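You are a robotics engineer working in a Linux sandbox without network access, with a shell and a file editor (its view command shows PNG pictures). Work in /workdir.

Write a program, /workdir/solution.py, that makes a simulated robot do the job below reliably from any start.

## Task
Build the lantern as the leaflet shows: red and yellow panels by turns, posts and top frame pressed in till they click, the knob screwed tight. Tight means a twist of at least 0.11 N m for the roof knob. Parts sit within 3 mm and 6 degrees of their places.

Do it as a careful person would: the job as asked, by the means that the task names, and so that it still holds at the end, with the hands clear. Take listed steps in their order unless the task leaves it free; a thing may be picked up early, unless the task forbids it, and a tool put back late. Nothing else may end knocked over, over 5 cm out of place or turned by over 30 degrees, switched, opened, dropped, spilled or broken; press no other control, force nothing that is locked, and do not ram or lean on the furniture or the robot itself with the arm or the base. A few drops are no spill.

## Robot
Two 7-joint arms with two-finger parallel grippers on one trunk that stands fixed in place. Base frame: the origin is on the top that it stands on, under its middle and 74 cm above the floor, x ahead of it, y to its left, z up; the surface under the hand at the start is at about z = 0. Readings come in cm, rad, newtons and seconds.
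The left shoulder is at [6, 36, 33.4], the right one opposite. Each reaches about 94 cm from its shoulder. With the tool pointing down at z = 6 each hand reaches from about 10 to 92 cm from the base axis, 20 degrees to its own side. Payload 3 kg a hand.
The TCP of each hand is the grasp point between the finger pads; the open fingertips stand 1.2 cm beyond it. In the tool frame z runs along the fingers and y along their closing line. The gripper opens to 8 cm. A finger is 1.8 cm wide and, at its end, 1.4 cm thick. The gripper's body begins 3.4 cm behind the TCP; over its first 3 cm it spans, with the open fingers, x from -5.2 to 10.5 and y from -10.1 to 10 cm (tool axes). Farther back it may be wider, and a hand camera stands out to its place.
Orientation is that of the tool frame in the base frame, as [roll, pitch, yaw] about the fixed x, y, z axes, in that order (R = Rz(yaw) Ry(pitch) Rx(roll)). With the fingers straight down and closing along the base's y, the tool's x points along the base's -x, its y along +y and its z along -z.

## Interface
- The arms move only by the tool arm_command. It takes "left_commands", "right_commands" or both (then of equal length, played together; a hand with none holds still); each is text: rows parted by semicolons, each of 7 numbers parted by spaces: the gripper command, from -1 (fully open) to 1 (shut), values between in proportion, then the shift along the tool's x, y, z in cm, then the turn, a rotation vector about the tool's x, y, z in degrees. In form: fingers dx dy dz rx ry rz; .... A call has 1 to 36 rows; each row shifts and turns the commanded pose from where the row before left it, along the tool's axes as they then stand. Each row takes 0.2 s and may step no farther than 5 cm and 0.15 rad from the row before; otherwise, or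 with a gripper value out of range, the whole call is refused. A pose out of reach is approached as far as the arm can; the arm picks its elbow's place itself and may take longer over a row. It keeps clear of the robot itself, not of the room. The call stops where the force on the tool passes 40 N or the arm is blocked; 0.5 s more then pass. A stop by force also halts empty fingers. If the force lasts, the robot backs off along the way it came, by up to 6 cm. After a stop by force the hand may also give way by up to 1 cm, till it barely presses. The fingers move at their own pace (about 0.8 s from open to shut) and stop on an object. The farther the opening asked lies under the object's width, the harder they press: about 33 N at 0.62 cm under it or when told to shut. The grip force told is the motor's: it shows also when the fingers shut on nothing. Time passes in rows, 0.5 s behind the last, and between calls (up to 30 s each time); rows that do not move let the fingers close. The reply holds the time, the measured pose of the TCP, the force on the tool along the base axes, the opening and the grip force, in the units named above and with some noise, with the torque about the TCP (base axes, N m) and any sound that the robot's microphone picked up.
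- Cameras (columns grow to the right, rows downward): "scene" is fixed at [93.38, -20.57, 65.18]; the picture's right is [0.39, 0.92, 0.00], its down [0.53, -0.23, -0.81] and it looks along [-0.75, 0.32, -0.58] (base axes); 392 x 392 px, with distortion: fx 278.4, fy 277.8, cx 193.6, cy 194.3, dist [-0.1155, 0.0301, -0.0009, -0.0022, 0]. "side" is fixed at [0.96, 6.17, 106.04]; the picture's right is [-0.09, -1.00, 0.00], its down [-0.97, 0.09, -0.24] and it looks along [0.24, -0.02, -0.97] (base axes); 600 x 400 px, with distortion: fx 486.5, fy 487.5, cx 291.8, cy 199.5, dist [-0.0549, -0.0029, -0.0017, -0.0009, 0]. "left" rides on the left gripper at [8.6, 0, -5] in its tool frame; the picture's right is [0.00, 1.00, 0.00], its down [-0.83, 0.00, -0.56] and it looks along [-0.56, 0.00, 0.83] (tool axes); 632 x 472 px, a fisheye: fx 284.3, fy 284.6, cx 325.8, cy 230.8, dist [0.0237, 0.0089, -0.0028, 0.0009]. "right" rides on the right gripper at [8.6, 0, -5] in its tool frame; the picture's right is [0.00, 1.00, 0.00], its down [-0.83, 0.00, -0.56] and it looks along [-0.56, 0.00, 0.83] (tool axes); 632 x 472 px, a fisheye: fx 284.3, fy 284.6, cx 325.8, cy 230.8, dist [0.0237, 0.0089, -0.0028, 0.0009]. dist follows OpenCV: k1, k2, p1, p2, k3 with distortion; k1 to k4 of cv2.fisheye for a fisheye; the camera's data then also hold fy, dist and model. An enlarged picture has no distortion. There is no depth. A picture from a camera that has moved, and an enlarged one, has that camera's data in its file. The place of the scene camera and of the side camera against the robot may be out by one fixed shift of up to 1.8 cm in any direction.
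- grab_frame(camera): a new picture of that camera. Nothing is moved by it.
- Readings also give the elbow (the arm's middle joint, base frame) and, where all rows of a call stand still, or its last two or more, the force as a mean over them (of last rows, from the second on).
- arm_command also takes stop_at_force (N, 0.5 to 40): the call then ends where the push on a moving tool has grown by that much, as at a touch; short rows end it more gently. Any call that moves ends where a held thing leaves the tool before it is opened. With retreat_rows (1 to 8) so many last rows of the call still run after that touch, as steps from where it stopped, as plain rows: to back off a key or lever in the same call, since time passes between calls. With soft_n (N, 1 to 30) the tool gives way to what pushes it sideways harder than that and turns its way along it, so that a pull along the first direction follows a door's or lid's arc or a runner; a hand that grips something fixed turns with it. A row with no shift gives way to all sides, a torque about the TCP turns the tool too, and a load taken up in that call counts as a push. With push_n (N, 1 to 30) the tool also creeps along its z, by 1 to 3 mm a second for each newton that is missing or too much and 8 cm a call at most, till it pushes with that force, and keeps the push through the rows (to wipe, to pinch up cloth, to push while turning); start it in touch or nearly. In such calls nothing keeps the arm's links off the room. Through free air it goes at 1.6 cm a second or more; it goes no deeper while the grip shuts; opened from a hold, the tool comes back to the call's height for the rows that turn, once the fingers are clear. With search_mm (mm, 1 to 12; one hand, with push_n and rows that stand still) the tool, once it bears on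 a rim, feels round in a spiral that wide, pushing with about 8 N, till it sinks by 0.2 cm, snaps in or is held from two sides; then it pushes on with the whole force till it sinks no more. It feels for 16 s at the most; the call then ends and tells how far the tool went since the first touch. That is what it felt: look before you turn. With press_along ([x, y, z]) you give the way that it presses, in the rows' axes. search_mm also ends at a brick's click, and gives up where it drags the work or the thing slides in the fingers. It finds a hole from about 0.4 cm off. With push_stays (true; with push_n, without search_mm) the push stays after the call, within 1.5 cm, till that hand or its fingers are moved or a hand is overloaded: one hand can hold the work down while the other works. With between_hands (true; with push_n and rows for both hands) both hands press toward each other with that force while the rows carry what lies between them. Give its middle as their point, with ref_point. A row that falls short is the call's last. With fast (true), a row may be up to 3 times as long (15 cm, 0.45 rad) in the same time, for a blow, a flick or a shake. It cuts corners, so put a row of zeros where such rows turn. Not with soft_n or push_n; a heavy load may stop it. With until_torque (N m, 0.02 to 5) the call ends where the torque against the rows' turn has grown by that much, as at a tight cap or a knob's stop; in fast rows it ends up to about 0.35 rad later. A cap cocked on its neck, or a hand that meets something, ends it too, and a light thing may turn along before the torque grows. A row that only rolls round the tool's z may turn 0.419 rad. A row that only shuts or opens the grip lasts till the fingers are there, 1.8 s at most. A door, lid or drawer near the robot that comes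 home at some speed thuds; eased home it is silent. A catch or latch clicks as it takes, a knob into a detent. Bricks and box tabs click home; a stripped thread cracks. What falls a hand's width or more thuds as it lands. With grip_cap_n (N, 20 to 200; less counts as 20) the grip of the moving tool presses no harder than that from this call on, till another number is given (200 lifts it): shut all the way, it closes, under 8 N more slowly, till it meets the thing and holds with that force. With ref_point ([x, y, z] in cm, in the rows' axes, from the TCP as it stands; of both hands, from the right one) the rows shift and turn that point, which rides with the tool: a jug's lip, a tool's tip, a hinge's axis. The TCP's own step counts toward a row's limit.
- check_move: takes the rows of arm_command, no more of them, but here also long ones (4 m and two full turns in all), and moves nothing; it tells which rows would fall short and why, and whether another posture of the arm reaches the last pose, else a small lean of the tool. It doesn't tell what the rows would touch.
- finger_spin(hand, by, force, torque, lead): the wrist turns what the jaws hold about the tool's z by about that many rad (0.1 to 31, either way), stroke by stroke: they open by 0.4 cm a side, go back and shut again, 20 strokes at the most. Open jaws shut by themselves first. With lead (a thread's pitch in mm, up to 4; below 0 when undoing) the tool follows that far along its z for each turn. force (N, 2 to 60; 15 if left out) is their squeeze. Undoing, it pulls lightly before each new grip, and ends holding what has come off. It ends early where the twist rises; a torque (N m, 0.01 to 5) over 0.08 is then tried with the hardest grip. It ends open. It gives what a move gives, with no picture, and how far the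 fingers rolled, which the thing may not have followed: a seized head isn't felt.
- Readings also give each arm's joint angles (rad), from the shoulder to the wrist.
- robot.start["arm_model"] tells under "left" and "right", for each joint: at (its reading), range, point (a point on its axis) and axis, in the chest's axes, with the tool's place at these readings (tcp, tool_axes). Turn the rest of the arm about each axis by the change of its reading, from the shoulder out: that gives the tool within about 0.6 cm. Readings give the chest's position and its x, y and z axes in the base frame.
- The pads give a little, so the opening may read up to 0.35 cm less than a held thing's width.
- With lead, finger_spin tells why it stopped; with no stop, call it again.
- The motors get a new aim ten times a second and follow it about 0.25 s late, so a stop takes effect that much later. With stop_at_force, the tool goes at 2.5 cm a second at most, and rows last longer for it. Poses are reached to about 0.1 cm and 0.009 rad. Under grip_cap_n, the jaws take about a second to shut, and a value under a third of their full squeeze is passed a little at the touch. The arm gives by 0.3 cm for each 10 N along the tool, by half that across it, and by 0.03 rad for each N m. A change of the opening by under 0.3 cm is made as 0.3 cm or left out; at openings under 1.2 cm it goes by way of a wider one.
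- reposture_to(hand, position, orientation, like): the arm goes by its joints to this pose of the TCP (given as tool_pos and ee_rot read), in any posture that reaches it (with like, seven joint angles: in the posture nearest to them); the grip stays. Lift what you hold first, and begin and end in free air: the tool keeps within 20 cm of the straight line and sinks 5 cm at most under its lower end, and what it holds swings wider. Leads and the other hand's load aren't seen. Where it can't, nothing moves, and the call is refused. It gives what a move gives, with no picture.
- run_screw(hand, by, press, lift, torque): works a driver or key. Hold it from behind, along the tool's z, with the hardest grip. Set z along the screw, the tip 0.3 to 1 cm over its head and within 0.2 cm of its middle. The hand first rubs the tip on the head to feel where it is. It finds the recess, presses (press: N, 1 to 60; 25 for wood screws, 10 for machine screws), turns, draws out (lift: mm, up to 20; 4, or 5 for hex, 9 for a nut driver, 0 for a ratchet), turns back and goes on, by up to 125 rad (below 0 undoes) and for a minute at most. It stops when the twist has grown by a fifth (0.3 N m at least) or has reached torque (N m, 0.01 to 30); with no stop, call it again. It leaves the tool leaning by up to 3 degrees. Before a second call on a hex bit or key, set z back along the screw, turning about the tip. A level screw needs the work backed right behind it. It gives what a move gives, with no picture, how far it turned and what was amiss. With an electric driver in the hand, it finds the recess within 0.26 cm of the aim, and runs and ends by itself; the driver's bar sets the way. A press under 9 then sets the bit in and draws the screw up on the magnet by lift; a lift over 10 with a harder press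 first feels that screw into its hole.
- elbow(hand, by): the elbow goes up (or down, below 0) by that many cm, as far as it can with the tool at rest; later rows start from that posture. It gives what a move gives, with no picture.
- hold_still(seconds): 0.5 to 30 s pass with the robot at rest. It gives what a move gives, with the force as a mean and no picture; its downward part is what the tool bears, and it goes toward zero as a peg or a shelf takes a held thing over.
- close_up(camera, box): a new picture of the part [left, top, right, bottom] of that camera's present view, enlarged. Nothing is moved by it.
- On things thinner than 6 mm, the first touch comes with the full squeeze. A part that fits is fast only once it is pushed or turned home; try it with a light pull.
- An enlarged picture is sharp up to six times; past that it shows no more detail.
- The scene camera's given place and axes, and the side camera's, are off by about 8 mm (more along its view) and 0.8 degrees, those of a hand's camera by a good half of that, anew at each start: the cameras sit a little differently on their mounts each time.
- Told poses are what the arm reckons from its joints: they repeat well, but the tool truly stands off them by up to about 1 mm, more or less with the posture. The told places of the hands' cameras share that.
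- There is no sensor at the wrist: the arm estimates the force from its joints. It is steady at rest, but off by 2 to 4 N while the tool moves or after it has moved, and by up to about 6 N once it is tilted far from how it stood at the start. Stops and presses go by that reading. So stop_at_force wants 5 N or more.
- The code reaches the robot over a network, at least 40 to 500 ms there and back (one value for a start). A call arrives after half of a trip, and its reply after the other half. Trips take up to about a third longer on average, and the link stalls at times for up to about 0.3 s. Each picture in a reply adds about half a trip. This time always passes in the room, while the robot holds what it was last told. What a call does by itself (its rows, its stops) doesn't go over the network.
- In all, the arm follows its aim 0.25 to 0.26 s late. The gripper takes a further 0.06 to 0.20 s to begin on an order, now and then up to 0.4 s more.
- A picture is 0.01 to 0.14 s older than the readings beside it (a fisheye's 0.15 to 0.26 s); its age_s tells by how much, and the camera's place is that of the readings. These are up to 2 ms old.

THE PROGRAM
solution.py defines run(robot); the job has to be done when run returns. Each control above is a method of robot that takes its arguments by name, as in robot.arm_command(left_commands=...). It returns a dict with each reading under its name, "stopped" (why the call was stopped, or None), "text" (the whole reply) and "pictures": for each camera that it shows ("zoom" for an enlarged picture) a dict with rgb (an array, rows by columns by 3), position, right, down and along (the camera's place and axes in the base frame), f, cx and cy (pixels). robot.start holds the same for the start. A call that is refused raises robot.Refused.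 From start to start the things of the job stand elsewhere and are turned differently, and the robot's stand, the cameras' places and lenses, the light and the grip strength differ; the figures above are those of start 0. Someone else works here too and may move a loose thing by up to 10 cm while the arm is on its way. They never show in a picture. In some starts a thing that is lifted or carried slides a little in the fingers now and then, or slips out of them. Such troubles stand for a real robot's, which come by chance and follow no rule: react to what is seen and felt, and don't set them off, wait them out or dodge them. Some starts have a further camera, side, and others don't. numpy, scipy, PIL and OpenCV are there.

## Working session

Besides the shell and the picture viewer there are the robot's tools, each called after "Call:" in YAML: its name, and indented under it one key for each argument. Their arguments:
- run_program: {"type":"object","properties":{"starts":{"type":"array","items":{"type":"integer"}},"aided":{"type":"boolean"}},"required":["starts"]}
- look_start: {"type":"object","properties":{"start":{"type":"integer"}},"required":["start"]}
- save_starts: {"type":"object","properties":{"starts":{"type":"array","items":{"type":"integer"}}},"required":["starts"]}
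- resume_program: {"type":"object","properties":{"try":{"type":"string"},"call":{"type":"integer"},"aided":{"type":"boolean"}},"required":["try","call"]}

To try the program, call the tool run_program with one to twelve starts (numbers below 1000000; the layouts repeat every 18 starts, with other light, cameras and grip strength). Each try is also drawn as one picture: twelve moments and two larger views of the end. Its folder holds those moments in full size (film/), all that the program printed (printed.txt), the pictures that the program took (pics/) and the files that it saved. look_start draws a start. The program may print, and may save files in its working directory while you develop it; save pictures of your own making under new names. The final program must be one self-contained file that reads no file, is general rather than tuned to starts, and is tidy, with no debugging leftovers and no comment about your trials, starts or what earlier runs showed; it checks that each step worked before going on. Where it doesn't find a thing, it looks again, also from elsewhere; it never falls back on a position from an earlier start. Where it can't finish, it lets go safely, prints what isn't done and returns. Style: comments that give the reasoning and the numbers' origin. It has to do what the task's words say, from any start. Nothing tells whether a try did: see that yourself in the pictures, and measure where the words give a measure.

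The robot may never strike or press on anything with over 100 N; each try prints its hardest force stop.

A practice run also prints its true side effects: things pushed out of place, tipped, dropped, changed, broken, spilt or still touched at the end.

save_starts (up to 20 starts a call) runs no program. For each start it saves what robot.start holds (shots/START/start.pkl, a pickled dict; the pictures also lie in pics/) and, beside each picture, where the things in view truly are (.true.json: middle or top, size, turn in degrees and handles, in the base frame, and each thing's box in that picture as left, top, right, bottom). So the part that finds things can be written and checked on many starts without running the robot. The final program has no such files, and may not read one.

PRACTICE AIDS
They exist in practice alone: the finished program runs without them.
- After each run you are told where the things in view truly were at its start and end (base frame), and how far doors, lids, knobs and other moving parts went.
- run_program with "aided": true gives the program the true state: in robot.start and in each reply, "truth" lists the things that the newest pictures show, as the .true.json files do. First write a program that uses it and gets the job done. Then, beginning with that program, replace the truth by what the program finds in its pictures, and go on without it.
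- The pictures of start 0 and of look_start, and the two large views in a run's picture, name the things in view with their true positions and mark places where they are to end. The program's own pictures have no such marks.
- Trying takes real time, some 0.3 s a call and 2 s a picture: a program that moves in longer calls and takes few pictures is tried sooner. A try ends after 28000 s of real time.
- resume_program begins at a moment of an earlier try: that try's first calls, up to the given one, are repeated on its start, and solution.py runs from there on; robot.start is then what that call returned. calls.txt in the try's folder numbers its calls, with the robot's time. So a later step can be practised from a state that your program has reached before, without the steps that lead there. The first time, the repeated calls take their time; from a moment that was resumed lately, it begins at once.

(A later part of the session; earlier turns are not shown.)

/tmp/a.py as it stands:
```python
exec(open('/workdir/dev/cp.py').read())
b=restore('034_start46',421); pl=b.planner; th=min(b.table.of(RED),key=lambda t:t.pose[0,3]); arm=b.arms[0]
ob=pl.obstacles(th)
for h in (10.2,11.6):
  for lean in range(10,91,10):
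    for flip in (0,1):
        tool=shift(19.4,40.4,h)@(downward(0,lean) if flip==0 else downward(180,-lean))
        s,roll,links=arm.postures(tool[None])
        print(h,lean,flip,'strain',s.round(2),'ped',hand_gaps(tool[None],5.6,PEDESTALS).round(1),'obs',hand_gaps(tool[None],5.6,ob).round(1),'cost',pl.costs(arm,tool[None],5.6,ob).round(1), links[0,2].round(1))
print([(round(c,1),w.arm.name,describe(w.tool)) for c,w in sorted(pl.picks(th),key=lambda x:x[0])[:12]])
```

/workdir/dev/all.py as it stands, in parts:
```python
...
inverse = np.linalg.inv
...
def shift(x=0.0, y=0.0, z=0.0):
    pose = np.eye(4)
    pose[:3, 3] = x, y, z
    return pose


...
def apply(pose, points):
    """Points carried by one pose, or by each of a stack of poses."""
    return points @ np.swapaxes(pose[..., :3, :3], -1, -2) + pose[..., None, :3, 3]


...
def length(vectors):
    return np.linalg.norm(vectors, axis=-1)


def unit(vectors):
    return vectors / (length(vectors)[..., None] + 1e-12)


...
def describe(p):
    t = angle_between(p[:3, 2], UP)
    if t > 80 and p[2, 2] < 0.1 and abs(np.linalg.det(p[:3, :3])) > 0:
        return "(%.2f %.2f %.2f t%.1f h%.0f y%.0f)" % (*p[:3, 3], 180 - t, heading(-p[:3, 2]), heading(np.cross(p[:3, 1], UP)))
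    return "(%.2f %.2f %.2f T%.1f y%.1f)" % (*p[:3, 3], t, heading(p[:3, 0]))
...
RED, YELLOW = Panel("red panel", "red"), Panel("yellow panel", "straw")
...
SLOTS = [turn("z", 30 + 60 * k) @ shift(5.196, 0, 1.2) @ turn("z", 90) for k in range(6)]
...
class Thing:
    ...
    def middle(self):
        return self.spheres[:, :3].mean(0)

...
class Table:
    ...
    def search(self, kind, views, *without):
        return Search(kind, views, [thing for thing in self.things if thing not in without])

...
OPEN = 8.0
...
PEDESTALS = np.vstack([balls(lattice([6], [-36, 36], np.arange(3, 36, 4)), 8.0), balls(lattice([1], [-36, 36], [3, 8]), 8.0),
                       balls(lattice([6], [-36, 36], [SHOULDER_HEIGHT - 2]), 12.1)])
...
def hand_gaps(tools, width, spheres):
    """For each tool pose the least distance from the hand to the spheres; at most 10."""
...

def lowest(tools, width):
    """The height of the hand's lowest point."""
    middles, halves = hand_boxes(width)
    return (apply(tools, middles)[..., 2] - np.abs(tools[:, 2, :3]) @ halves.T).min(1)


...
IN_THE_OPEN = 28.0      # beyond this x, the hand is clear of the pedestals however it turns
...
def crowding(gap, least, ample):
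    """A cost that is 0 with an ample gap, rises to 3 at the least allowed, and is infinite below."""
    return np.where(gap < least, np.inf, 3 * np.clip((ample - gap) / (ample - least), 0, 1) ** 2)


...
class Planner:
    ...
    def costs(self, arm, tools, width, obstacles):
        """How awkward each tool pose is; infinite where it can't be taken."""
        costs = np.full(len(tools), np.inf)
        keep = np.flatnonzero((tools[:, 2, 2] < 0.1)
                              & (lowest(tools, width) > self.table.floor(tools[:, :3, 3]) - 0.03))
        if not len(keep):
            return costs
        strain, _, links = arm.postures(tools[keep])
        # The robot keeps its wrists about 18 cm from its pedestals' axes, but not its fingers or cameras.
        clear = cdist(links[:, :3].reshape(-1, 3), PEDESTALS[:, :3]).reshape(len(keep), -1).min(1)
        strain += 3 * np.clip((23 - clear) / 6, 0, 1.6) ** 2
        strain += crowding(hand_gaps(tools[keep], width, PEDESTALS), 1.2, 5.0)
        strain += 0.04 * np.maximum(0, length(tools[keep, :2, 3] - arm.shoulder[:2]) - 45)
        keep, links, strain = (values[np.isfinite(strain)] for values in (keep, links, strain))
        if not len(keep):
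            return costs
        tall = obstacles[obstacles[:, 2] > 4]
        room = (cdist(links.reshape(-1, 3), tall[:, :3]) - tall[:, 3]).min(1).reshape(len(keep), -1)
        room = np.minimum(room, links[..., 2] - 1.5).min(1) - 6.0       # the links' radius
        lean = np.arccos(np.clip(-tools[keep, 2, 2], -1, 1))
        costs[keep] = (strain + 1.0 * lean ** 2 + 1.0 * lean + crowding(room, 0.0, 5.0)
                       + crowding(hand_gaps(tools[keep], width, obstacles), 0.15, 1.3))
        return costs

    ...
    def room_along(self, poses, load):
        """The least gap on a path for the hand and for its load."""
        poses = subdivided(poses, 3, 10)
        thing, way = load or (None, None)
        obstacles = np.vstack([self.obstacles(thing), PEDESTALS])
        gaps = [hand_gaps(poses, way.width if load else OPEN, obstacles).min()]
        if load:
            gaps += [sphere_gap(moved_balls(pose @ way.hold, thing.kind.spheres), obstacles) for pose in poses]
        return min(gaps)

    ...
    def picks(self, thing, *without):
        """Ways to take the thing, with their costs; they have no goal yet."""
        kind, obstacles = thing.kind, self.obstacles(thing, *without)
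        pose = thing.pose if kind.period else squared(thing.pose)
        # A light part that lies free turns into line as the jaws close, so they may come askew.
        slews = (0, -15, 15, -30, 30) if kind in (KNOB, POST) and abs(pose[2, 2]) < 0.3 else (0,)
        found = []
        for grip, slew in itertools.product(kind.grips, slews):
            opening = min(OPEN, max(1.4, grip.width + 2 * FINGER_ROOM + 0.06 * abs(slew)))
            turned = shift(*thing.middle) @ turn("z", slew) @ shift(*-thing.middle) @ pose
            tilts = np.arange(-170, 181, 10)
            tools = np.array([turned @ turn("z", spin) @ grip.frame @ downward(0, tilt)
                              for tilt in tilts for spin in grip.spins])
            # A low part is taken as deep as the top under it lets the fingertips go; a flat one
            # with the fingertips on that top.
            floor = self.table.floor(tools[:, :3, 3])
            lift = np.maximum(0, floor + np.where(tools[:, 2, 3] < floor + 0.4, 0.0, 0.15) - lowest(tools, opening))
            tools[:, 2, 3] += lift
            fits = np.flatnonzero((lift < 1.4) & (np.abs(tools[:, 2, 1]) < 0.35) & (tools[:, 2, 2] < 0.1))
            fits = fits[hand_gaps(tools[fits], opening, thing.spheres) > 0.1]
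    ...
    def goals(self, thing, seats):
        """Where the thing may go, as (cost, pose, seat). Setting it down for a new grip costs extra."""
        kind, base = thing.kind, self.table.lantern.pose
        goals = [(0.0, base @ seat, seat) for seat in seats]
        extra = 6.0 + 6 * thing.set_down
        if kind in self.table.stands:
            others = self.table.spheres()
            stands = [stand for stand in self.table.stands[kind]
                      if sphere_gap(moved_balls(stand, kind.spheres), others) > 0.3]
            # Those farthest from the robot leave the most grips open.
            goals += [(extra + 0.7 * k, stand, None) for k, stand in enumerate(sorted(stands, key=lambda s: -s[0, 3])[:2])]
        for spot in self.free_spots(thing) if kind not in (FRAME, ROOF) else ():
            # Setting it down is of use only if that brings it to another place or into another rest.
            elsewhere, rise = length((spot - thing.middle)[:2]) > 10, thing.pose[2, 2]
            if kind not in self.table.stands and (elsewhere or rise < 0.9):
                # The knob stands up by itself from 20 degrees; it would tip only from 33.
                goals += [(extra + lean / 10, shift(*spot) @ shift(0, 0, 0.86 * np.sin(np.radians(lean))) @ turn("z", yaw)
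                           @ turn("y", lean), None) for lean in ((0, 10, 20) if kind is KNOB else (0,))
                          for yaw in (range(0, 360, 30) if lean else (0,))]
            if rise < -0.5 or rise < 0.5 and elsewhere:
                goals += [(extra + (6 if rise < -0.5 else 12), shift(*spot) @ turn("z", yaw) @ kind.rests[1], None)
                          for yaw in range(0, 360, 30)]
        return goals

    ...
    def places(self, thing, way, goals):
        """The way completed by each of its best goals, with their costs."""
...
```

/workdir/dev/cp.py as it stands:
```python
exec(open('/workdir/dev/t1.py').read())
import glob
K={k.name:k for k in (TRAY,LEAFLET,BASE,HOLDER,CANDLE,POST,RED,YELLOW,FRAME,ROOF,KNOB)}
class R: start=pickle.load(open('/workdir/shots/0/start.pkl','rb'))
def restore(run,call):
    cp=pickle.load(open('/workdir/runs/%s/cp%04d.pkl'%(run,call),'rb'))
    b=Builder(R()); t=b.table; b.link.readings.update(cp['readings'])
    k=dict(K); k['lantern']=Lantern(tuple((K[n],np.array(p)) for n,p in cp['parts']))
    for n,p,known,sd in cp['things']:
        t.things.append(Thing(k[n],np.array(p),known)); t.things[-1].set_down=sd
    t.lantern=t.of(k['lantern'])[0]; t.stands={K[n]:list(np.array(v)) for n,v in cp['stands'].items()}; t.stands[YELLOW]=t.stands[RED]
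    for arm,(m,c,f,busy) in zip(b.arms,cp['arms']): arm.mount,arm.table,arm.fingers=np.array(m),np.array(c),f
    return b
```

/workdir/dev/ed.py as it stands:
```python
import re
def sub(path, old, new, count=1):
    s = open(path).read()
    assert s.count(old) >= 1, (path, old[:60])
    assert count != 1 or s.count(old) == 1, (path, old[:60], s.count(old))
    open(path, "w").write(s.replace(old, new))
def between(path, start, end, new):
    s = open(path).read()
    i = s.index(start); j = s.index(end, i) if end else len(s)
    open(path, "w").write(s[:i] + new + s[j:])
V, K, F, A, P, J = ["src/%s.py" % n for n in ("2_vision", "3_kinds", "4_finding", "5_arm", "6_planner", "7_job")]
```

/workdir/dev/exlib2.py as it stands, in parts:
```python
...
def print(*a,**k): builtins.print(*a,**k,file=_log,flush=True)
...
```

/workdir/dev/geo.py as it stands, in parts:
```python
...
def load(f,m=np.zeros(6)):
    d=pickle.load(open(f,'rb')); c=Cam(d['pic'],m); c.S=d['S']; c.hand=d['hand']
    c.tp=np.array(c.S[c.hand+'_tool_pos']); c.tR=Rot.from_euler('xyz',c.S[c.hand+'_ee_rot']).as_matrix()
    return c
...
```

```bash
cd /workdir; cat > /tmp/c.py <<'EOF'
exec(open('/workdir/dev/cp.py').read())
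import re
B=[];tags=[]
for s in (37,38):
    d=pickle.load(open(f'/workdir/runs/034_start{s}/probe.pkl','rb'))
    for lean,h,roll,z,start,nw,line,t in d:
        m=re.search(r'fall short: row ([\d, ]+)\(row (\d+): ([^;]*); short by ([\d.]+) cm',t)
        if not m or 'body' not in m.group(3): continue
        k=int(m.group(2))-nw-1
        if k<1 or float(m.group(4))>1.05: continue
        st=line[k][:3,3]-line[k-1][:3,3]
        B.append(shift(*-unit(st)*float(m.group(4)))@line[k]); tags.append((s,lean,h,roll,start))
B=np.array(B); print(len(B))
def seg(P,a,b):
    t=np.clip((P-a)@(b-a)/((b-a)@(b-a)),0,1); return length(P-a-t[...,None]*(b-a))
def gaps(v,T):
    cx,cz,r1,a,pz,r2,fz,r3,px,pzz,qx,qz=v
    pts=np.array([[cx,0,cz],*[[0,y*a,pz] for y in (-1,-.5,0,.5,1)],[0,0,fz]]); r=np.array([r1,*[r2]*5,r3])
    P=apply(T,pts)
    return seg(P,np.array([px,36,pzz]),np.array([qx,36,qz]))-r
best=None
rng=np.random.default_rng(0)
for k in range(60):
    v0=np.array([8,-6,14,6,-7,14,-14,15,0,6,6,14.])+rng.normal(size=12)*2
    r=least_squares(lambda v:gaps(v,B).min(1),v0,loss='soft_l1',f_scale=0.15)
    if best is None or r.cost<best.cost: best=r
print(best.x.round(2),best.cost); g=gaps(best.x,B)
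print(np.percentile(np.abs(g.min(1)),[50,80,90,100]), np.bincount(g.argmin(1)))
for t,x in zip(tags,g):
    if abs(x.min())>0.4: print(t,x.min().round(2),x.argmin())
pickle.dump((B,tags),open('/tmp/bound.pkl','wb'))
EOF
python3 /tmp/c.py
```

```text
183
[     8.59     -7.1      12.74      6.       -5.12     14.48 252606.29 252580.88      4.01    -17.16     64.45    812.6 ] 9.30548317128232
[0.24  0.708 1.133 4.79 ] [42 54  3  3  2 48 31]
(37, 0, 0, 240, (2.0, 11.0)) 2.13 5
(37, 20, 60, 135, (13.0, 14.0)) 1.78 6
(37, 40, 60, 0, (13.0, 14.0)) 1.17 6
(37, 40, 120, 0, (13.0, 14.0)) -0.69 5
(37, 40, 150, 225, (13.0, 14.0)) 1.69 6
(37, 40, 180, 0, (13.0, 14.0)) 0.4 5
(37, 60, 90, 0, (13.0, 14.0)) 1.18 6
(37, 60, 90, 135, (13.0, 14.0)) -2.14 6
(37, 60, 90, 315, (13.0, 14.0)) -4.79 6
(37, 60, 120, 135, (13.0, 14.0)) 0.4 1
(37, 60, 120, 180, (13.0, 14.0)) 1.23 1
(37, 60, 120, 225, (13.0, 14.0)) 1.08 6
(37, 60, 120, 315, (13.0, 14.0)) 0.4 5
(37, 60, 150, 90, (13.0, 14.0)) 0.46 0
(37, 60, 150, 225, (13.0, 14.0)) -1.14 1
(37, 80, 90, 0, (13.0, 14.0)) 3.06 6
(37, 80, 120, 0, (13.0, 14.0)) 1.76 5
(38, 0, 0, 60, (2.0, 11.0)) -0.49 1
(38, 0, 0, 60, (13.0, 14.0)) -0.6 1
(38, 0, 0, 90, (13.0, 14.0)) 0.95 3
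(38, 20, 60, 0, (13.0, 14.0)) 0.6 0
(38, 20, 60, 180, (13.0, 14.0)) 0.75 4
(38, 20, 90, 135, (13.0, 14.0)) -0.75 1
(38, 20, 90, 180, (13.0, 14.0)) 0.44 2
(38, 20, 90, 315, (13.0, 14.0)) 0.72 5
(38, 20, 120, 90, (2.0, 11.0)) 1.21 1
(38, 20, 120, 180, (2.0, 11.0)) -1.05 1
(38, 20, 120, 180, (13.0, 14.0)) -1.39 1
(38, 20, 120, 225, (13.0, 14.0)) 0.63 3
(38, 20, 120, 270, (13.0, 14.0)) -0.45 5
(38, 20, 150, 0, (13.0, 14.0)) -0.4 5
(38, 20, 150, 180, (13.0, 14.0)) -0.4 1
(38, 20, 150, 225, (2.0, 11.0)) -1.27 1
(38, 20, 180, 225, (13.0, 14.0)) -1.07 1
(38, 20, 180, 270, (13.0, 14.0)) 0.9 3
(38, 20, 180, 315, (2.0, 11.0)) 0.86 5
(38, 20, 180, 315, (13.0, 14.0)) -0.6 5
(38, 40, 60, 0, (13.0, 14.0)) 1.17 6
(38, 40, 90, 0, (13.0, 14.0)) -0.82 6
(38, 40, 90, 90, (13.0, 14.0)) -0.93 6
(38, 40, 90, 270, (13.0, 14.0)) -1.94 6
(38, 40, 90, 315, (13.0, 14.0)) -1.63 6
(38, 40, 120, 0, (13.0, 14.0)) -1.09 5
(38, 40, 120, 90, (13.0, 14.0)) -0.83 1
(38, 40, 120, 270, (13.0, 14.0)) -0.86 5
(38, 40, 150, 270, (13.0, 14.0)) -0.43 5
(38, 40, 180, 225, (13.0, 14.0)) -0.76 1
(38, 40, 180, 270, (2.0, 11.0)) 0.93 2
(38, 40, 180, 270, (13.0, 14.0)) 0.91 4
(38, 60, 120, 90, (13.0, 14.0)) 0.52 1
(38, 60, 120, 180, (13.0, 14.0)) 1.15 1
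(38, 60, 120, 270, (13.0, 14.0)) 0.52 5
(38, 60, 150, 90, (13.0, 14.0)) 0.46 0
(38, 60, 150, 180, (13.0, 14.0)) -0.48 1
(38, 60, 150, 225, (13.0, 14.0)) -1.22 1
(38, 60, 180, 225, (13.0, 14.0)) -0.64 1
(38, 60, 180, 270, (2.0, 11.0)) 0.94 2
(38, 60, 180, 315, (2.0, 11.0)) -0.44 5
```

```bash
cd /workdir; sed -i 's/421/452/; s/range(10,91,10)/range(35,76,5)/; s/for flip in (0,1)/for flip in (0,)/; s/(10.2,11.6)/(10.2,10.9,11.6)/' /tmp/a.py; cat >> /tmp/a.py <<'EOF'
for c,w in sorted(pl.picks(th),key=lambda x:x[0])[:12]:
    print(round(c,1),w.arm.name,describe(w.tool),[(round(e,1),describe(x.goal@inverse(x.hold))) for e,x in pl.places(th,w,pl.goals(th,[SLOTS[0],SLOTS[2],SLOTS[4]][1:2]))])
print([describe(t.pose) for t in b.table.things if t.kind in (RED,YELLOW)])
EOF
python3 /tmp/a.py
```

```text
10.2 35 0 strain [3.49] ped [-0.4] obs [4.2] cost [inf] [26.1 46.6 30.8]
10.2 40 0 strain [2.71] ped [0.5] obs [3.5] cost [inf] [27.9 46.6 30.1]
10.2 45 0 strain [2.07] ped [1.4] obs [2.8] cost [6.2] [29.6 46.6 29.3]
10.2 50 0 strain [1.55] ped [2.1] obs [2.4] cost [4.9] [30.9 46.  28.7]
10.2 55 0 strain [1.11] ped [2.6] obs [1.6] cost [4.2] [32.  44.7 28.3]
10.2 60 0 strain [0.75] ped [3.2] obs [0.6] cost [5.] [33.2 43.4 27.7]
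10.2 65 0 strain [0.46] ped [3.9] obs [-0.4] cost [inf] [34.5 41.9 26.8]
10.2 70 0 strain [0.25] ped [4.] obs [-0.4] cost [inf] [35.8 40.4 25.5]
10.2 75 0 strain [0.14] ped [4.] obs [-0.4] cost [inf] [37.1 39.6 24. ]
10.9 35 0 strain [3.48] ped [-0.3] obs [4.6] cost [inf] [26.1 46.6 31.5]
10.9 40 0 strain [2.71] ped [0.5] obs [3.9] cost [inf] [27.9 46.6 30.8]
10.9 45 0 strain [2.08] ped [1.2] obs [3.2] cost [inf] [29.6 46.6 30. ]
10.9 50 0 strain [1.56] ped [1.6] obs [2.6] cost [5.6] [30.9 46.  29.4]
10.9 55 0 strain [1.13] ped [2.2] obs [2.2] cost [4.7] [32.  44.7 29. ]
10.9 60 0 strain [0.77] ped [2.8] obs [1.3] cost [4.1] [33.2 43.4 28.4]
10.9 65 0 strain [0.47] ped [3.6] obs [0.3] cost [6.6] [34.5 41.9 27.5]
10.9 70 0 strain [0.26] ped [4.] obs [-0.4] cost [inf] [35.8 40.4 26.2]
10.9 75 0 strain [0.14] ped [4.] obs [-0.4] cost [inf] [37.1 39.6 24.7]
11.6 35 0 strain [3.47] ped [-0.4] obs [5.] cost [inf] [26.1 46.6 32.2]
11.6 40 0 strain [2.71] ped [0.2] obs [4.3] cost [inf] [27.9 46.6 31.5]
11.6 45 0 strain [2.08] ped [0.7] obs [3.6] cost [inf] [29.6 46.6 30.7]
11.6 50 0 strain [1.58] ped [1.1] obs [3.] cost [inf] [30.9 46.  30.1]
11.6 55 0 strain [1.15] ped [1.7] obs [2.5] cost [5.3] [32.2 45.4 29.4]
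11.6 60 0 strain [0.79] ped [2.4] obs [1.9] cost [4.4] [33.3 44.1 28.9]
11.6 65 0 strain [0.49] ped [3.2] obs [0.9] cost [4.5] [34.5 41.9 28.2]
11.6 70 0 strain [0.27] ped [4.] obs [-0.1] cost [inf] [35.8 40.4 26.9]
11.6 75 0 strain [0.14] ped [4.1] obs [-0.4] cost [inf] [37.1 40.4 25.5]
[(np.float64(6.9), 'left', '(19.42 40.34 10.20 t50.0 h-0 y-0)'), (np.float64(7.0), 'left', '(19.42 40.34 10.20 t60.0 h-0 y-0)'), (np.float64(7.5), 'left', '(19.42 40.34 10.90 t60.0 h-0 y-0)'), (np.float64(9.0), 'left', '(19.42 40.34 10.90 t50.0 h-0 y-0)'), (np.float64(9.2), 'left', '(19.42 40.34 11.60 t60.0 h-0 y-0)'), (np.float64(10.8), 'right', '(19.42 40.34 11.60 t20.0 h-0 y180)'), (np.float64(11.0), 'right', '(19.42 40.34 10.90 t20.0 h-0 y180)')]
6.9 left (19.42 40.34 10.20 t50.0 h-0 y-0) []
7.0 left (19.42 40.34 10.20 t60.0 h-0 y-0) []
7.5 left (19.42 40.34 10.90 t60.0 h-0 y-0) []
9.0 left (19.42 40.34 10.90 t50.0 h-0 y-0) []
9.2 left (19.42 40.34 11.60 t60.0 h-0 y-0) []
10.8 right (19.42 40.34 11.60 t20.0 h-0 y180) [(np.float64(11.8), '(23.57 40.44 11.59 t20.0 h-0 y180)')]
11.0 right (19.42 40.34 10.90 t20.0 h-0 y180) [(np.float64(12.9), '(23.57 40.44 10.89 t20.0 h-0 y180)')]
['(19.42 40.34 0.60 T0.0 y89.7)', '(36.28 40.40 0.59 T0.0 y89.6)', '(32.02 40.27 0.60 T0.0 y89.7)', '(40.42 40.22 0.60 T0.0 y89.7)']
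```

```bash
cd /workdir; cat > /tmp/e3.py <<'EOF'
exec(open("dev/ed.py").read())
sub(A, '''def lowest(tools, width):''', '''def pedestal_room(tools):
    """How much nearer to its pedestals the robot would let the hand come. check_move shows that it
    keeps the palm 14.5 cm from their axes, and the camera 12.7 cm."""
    points = apply(tools, np.array([[0, -6, -5.1], [0, 0, -5.1], [0, 6, -5.1], [8.6, 0, -7.1]]))
    distances = np.hypot(points[..., 0] - 6, np.abs(points[..., 1]) - 36)
    return (np.where(points[..., 2] < 50, distances, 30) - [14.5, 14.5, 14.5, 12.7]).min(1)


def lowest(tools, width):''')
sub(P, '''        # The robot keeps its wrists about 18 cm from its pedestals' axes, but not its fingers or cameras.
''', '''        # The robot keeps its wrists about 18 cm from its pedestals' axes.
''')
sub(P, '''        strain += crowding(hand_gaps(tools[keep], width, PEDESTALS), 1.2, 5.0)
''', '''        strain += crowding(pedestal_room(tools[keep]), -0.2, 2.5) + crowding(hand_gaps(tools[keep], width, PEDESTALS), 0.3, 1.5)
''')
sub(P, "            tilts = np.arange(-170, 181, 10)\n", "            tilts = np.arange(-175, 181, 10 if thing.middle[0] > IN_THE_OPEN else 5) - 5 * (thing.middle[0] > IN_THE_OPEN)\n")
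sub(P, "enumerate(sorted(stands, key=lambda s: -s[0, 3])[:2])]", "enumerate(sorted(stands, key=lambda s: -s[0, 3]))]")
sub(P, '''        gaps = [hand_gaps(poses, way.width if load else OPEN, obstacles).min()]
''', '''        gaps = [hand_gaps(poses, way.width if load else OPEN, obstacles).min(), pedestal_room(poses).min() + 2]
''')
EOF
python3 /tmp/e3.py; nproc; (for l in 0 6 10 11; do timeout 550 python3 dev/t8.py $l > /tmp/dry$l.txt 2>&1 & done; wait); for l in 0 6 10 11; do cut -c1-150 /tmp/dry$l.txt | grep -v "t0.0.*t0.[01].*True"; done
```

```text
2
LAYOUT 0
candle h   4 WAY 10.8 left (0.72 23.80 3.00 t30.0 h-120 y60) -> (31.68 5.33 4.20 t30.0 h13 y-167) True 4.5
candle     9 WAY 2.8 right (10.70 21.00 4.05 t15.0 h-73 y107) -> (31.68 5.33 5.55 t15.0 h-167 y13) True 3.6
post      15 WAY 1.1 right (38.66 -30.42 10.00 t10.0 h15 y15) -> (26.41 2.47 10.60 t10.0 h163 y163) True 1.2
post      34 WAY 1.5 left (26.06 -30.35 10.00 t5.0 h30 y-150) -> (36.80 2.20 10.60 t5.0 h73 y-107) True 1.2
post      41 WAY 2.0 left (21.86 -30.32 10.00 t15.0 h30 y-150) -> (31.84 11.33 10.60 t15.0 h-17 y163) True 1.2
post      51 WAY 4.0 left (17.66 -30.30 10.00 t30.0 h30 y-150) -> (26.57 8.47 10.60 t30.0 h-92 y88) True 1.2
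red pane  54 WAY 13.2 left (23.19 40.43 10.20 t30.0 h1 y1) -> (35.79 40.60 10.20 t30.0 h1 y1) False 4.4
red pane  57 WAY 21.4 right (18.99 40.37 11.60 t20.0 h1 y-179) -> (35.79 40.60 11.60 t20.0 h-179 y1) False 4.4
yellow p  60 WAY 4.8 right (31.59 40.55 10.20 t10.0 h-89 y91) -> (28.97 0.90 10.80 t10.0 h-32 y148) True 0.3
yellow p  62 WAY 4.0 right (27.39 40.49 9.50 t5.0 h-89 y-89) -> (29.21 9.90 10.10 t5.0 h-152 y-152) True 0.3
top fram  64 WAY 1.4 left (34.57 25.96 4.30 t20.0 h-12 y-12) -> (31.68 5.33 16.10 t20.0 h-77 y-77) True 2.2
knob      89 WAY 19.0 left (16.88 -19.72 2.94 t21.1 h33 y-103) -> (46.47 53.73 2.01 t55.0 h-0 y-0) False 2.55
LAYOUT 6
candle    12 WAY 5.2 right (13.20 25.30 4.60 t30.0 h-59 y121) -> (35.78 0.31 6.10 t30.0 h3 y-177) True 3.6
post      16 WAY 0.6 right (43.14 -36.14 10.00 t10.0 h1 y1) -> (30.76 -2.98 10.60 t10.0 h48 y48) True 1.2
post      22 WAY 1.1 right (38.94 -36.19 10.00 t20.0 h1 y1) -> (36.12 -5.68 10.60 t20.0 h33 y33) True 1.2
post      45 WAY 2.2 left (26.34 -36.33 10.00 t10.0 h31 y-149) -> (40.80 3.60 10.60 t10.0 h138 y-42) True 1.2
post      54 WAY 2.9 left (22.14 -36.38 10.00 t20.0 h16 y-164) -> (41.14 -2.39 10.60 t20.0 h63 y-117) True 1.2
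red pane  58 WAY 12.2 right (24.63 35.56 10.20 t10.0 h0 y-180) -> (41.43 35.56 10.20 t10.0 h-180 y0) False 4.4
roof      65 WAY 1.0 right (36.08 -21.59 5.20 t10.0 h23 y23) -> (35.78 0.31 18.20 t10.0 h-132 y-132) True 3.0
knob      68 WAY 3.0 left (21.24 -26.92 2.05 t5.0 h6 y-174) -> (35.78 0.31 20.29 t5.0 h123 y-57) True 2.55
LAYOUT 10
candle    10 WAY 2.0 left (57.40 30.00 4.05 t10.0 h112 y-68) -> (30.74 4.09 5.55 t10.0 h-8 y172) True 3.6
post      17 WAY 1.2 right (38.06 -31.21 10.00 t20.0 h14 y-166) -> (25.95 0.47 10.60 t20.0 h67 y-113) True 1.2
post      35 WAY 1.6 left (25.46 -31.03 10.00 t5.0 h14 y-166) -> (35.52 7.72 10.60 t5.0 h-53 y127) True 1.2
post      41 WAY 2.3 left (21.26 -30.97 10.00 t20.0 h29 y-151) -> (29.99 10.05 10.60 t20.0 h-8 y172) True 1.2
post      55 WAY 5.2 left (17.06 -30.91 10.00 t30.0 h29 y-151) -> (25.21 6.43 10.60 t30.0 h-83 y97) True 1.2
red pane  58 WAY 12.8 left (23.54 40.46 10.20 t30.0 h0 y0) -> (36.14 40.56 10.20 t30.0 h0 y0) False 4.4
red pane  60 WAY 20.1 left (19.34 40.43 11.60 t45.0 h0 y0) -> (36.14 40.56 11.60 t45.0 h0 y0) False 4.4
yellow p  64 WAY 5.0 right (31.94 40.53 10.20 t10.0 h-90 y90) -> (27.60 8.24 10.80 t10.0 h-143 y37) True 0.3
yellow p  65 WAY 3.6 right (27.74 40.49 9.50 t5.0 h-90 y-90) -> (35.89 4.74 10.10 t5.0 h97 y97) True 0.3
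knob      90 WAY 20.6 left (5.46 -11.42 1.42 t5.0 h-79 y101) -> (44.74 53.27 1.42 t5.0 h30 y-150) False 2.55
knob      99 WAY 19.5 left (44.74 53.27 1.59 t20.0 h-150 y30) -> (45.79 54.00 1.76 t50.0 h-0 y-0) False 2.55
LAYOUT 11
candle  FAIL 'NoneType' object has no attribute 'seat' (18.70 40.30 0.00 T0.0 y101.0)
post      30 WAY 1.1 right (40.53 -31.07 10.00 t10.0 h1 y-179) -> (31.02 8.52 10.60 t10.0 h-119 y61) True 1.2
post      50 WAY 1.6 left (27.93 -31.21 10.00 t5.0 h76 y-104) -> (36.18 11.58 10.60 t5.0 h-14 y166) True 1.2
knob     114 WAY 12.8 left (15.47 -8.78 1.54 t15.0 h176 y-4) -> (36.60 33.00 2.77 t55.0 h-0 y-0) False 2.55
```

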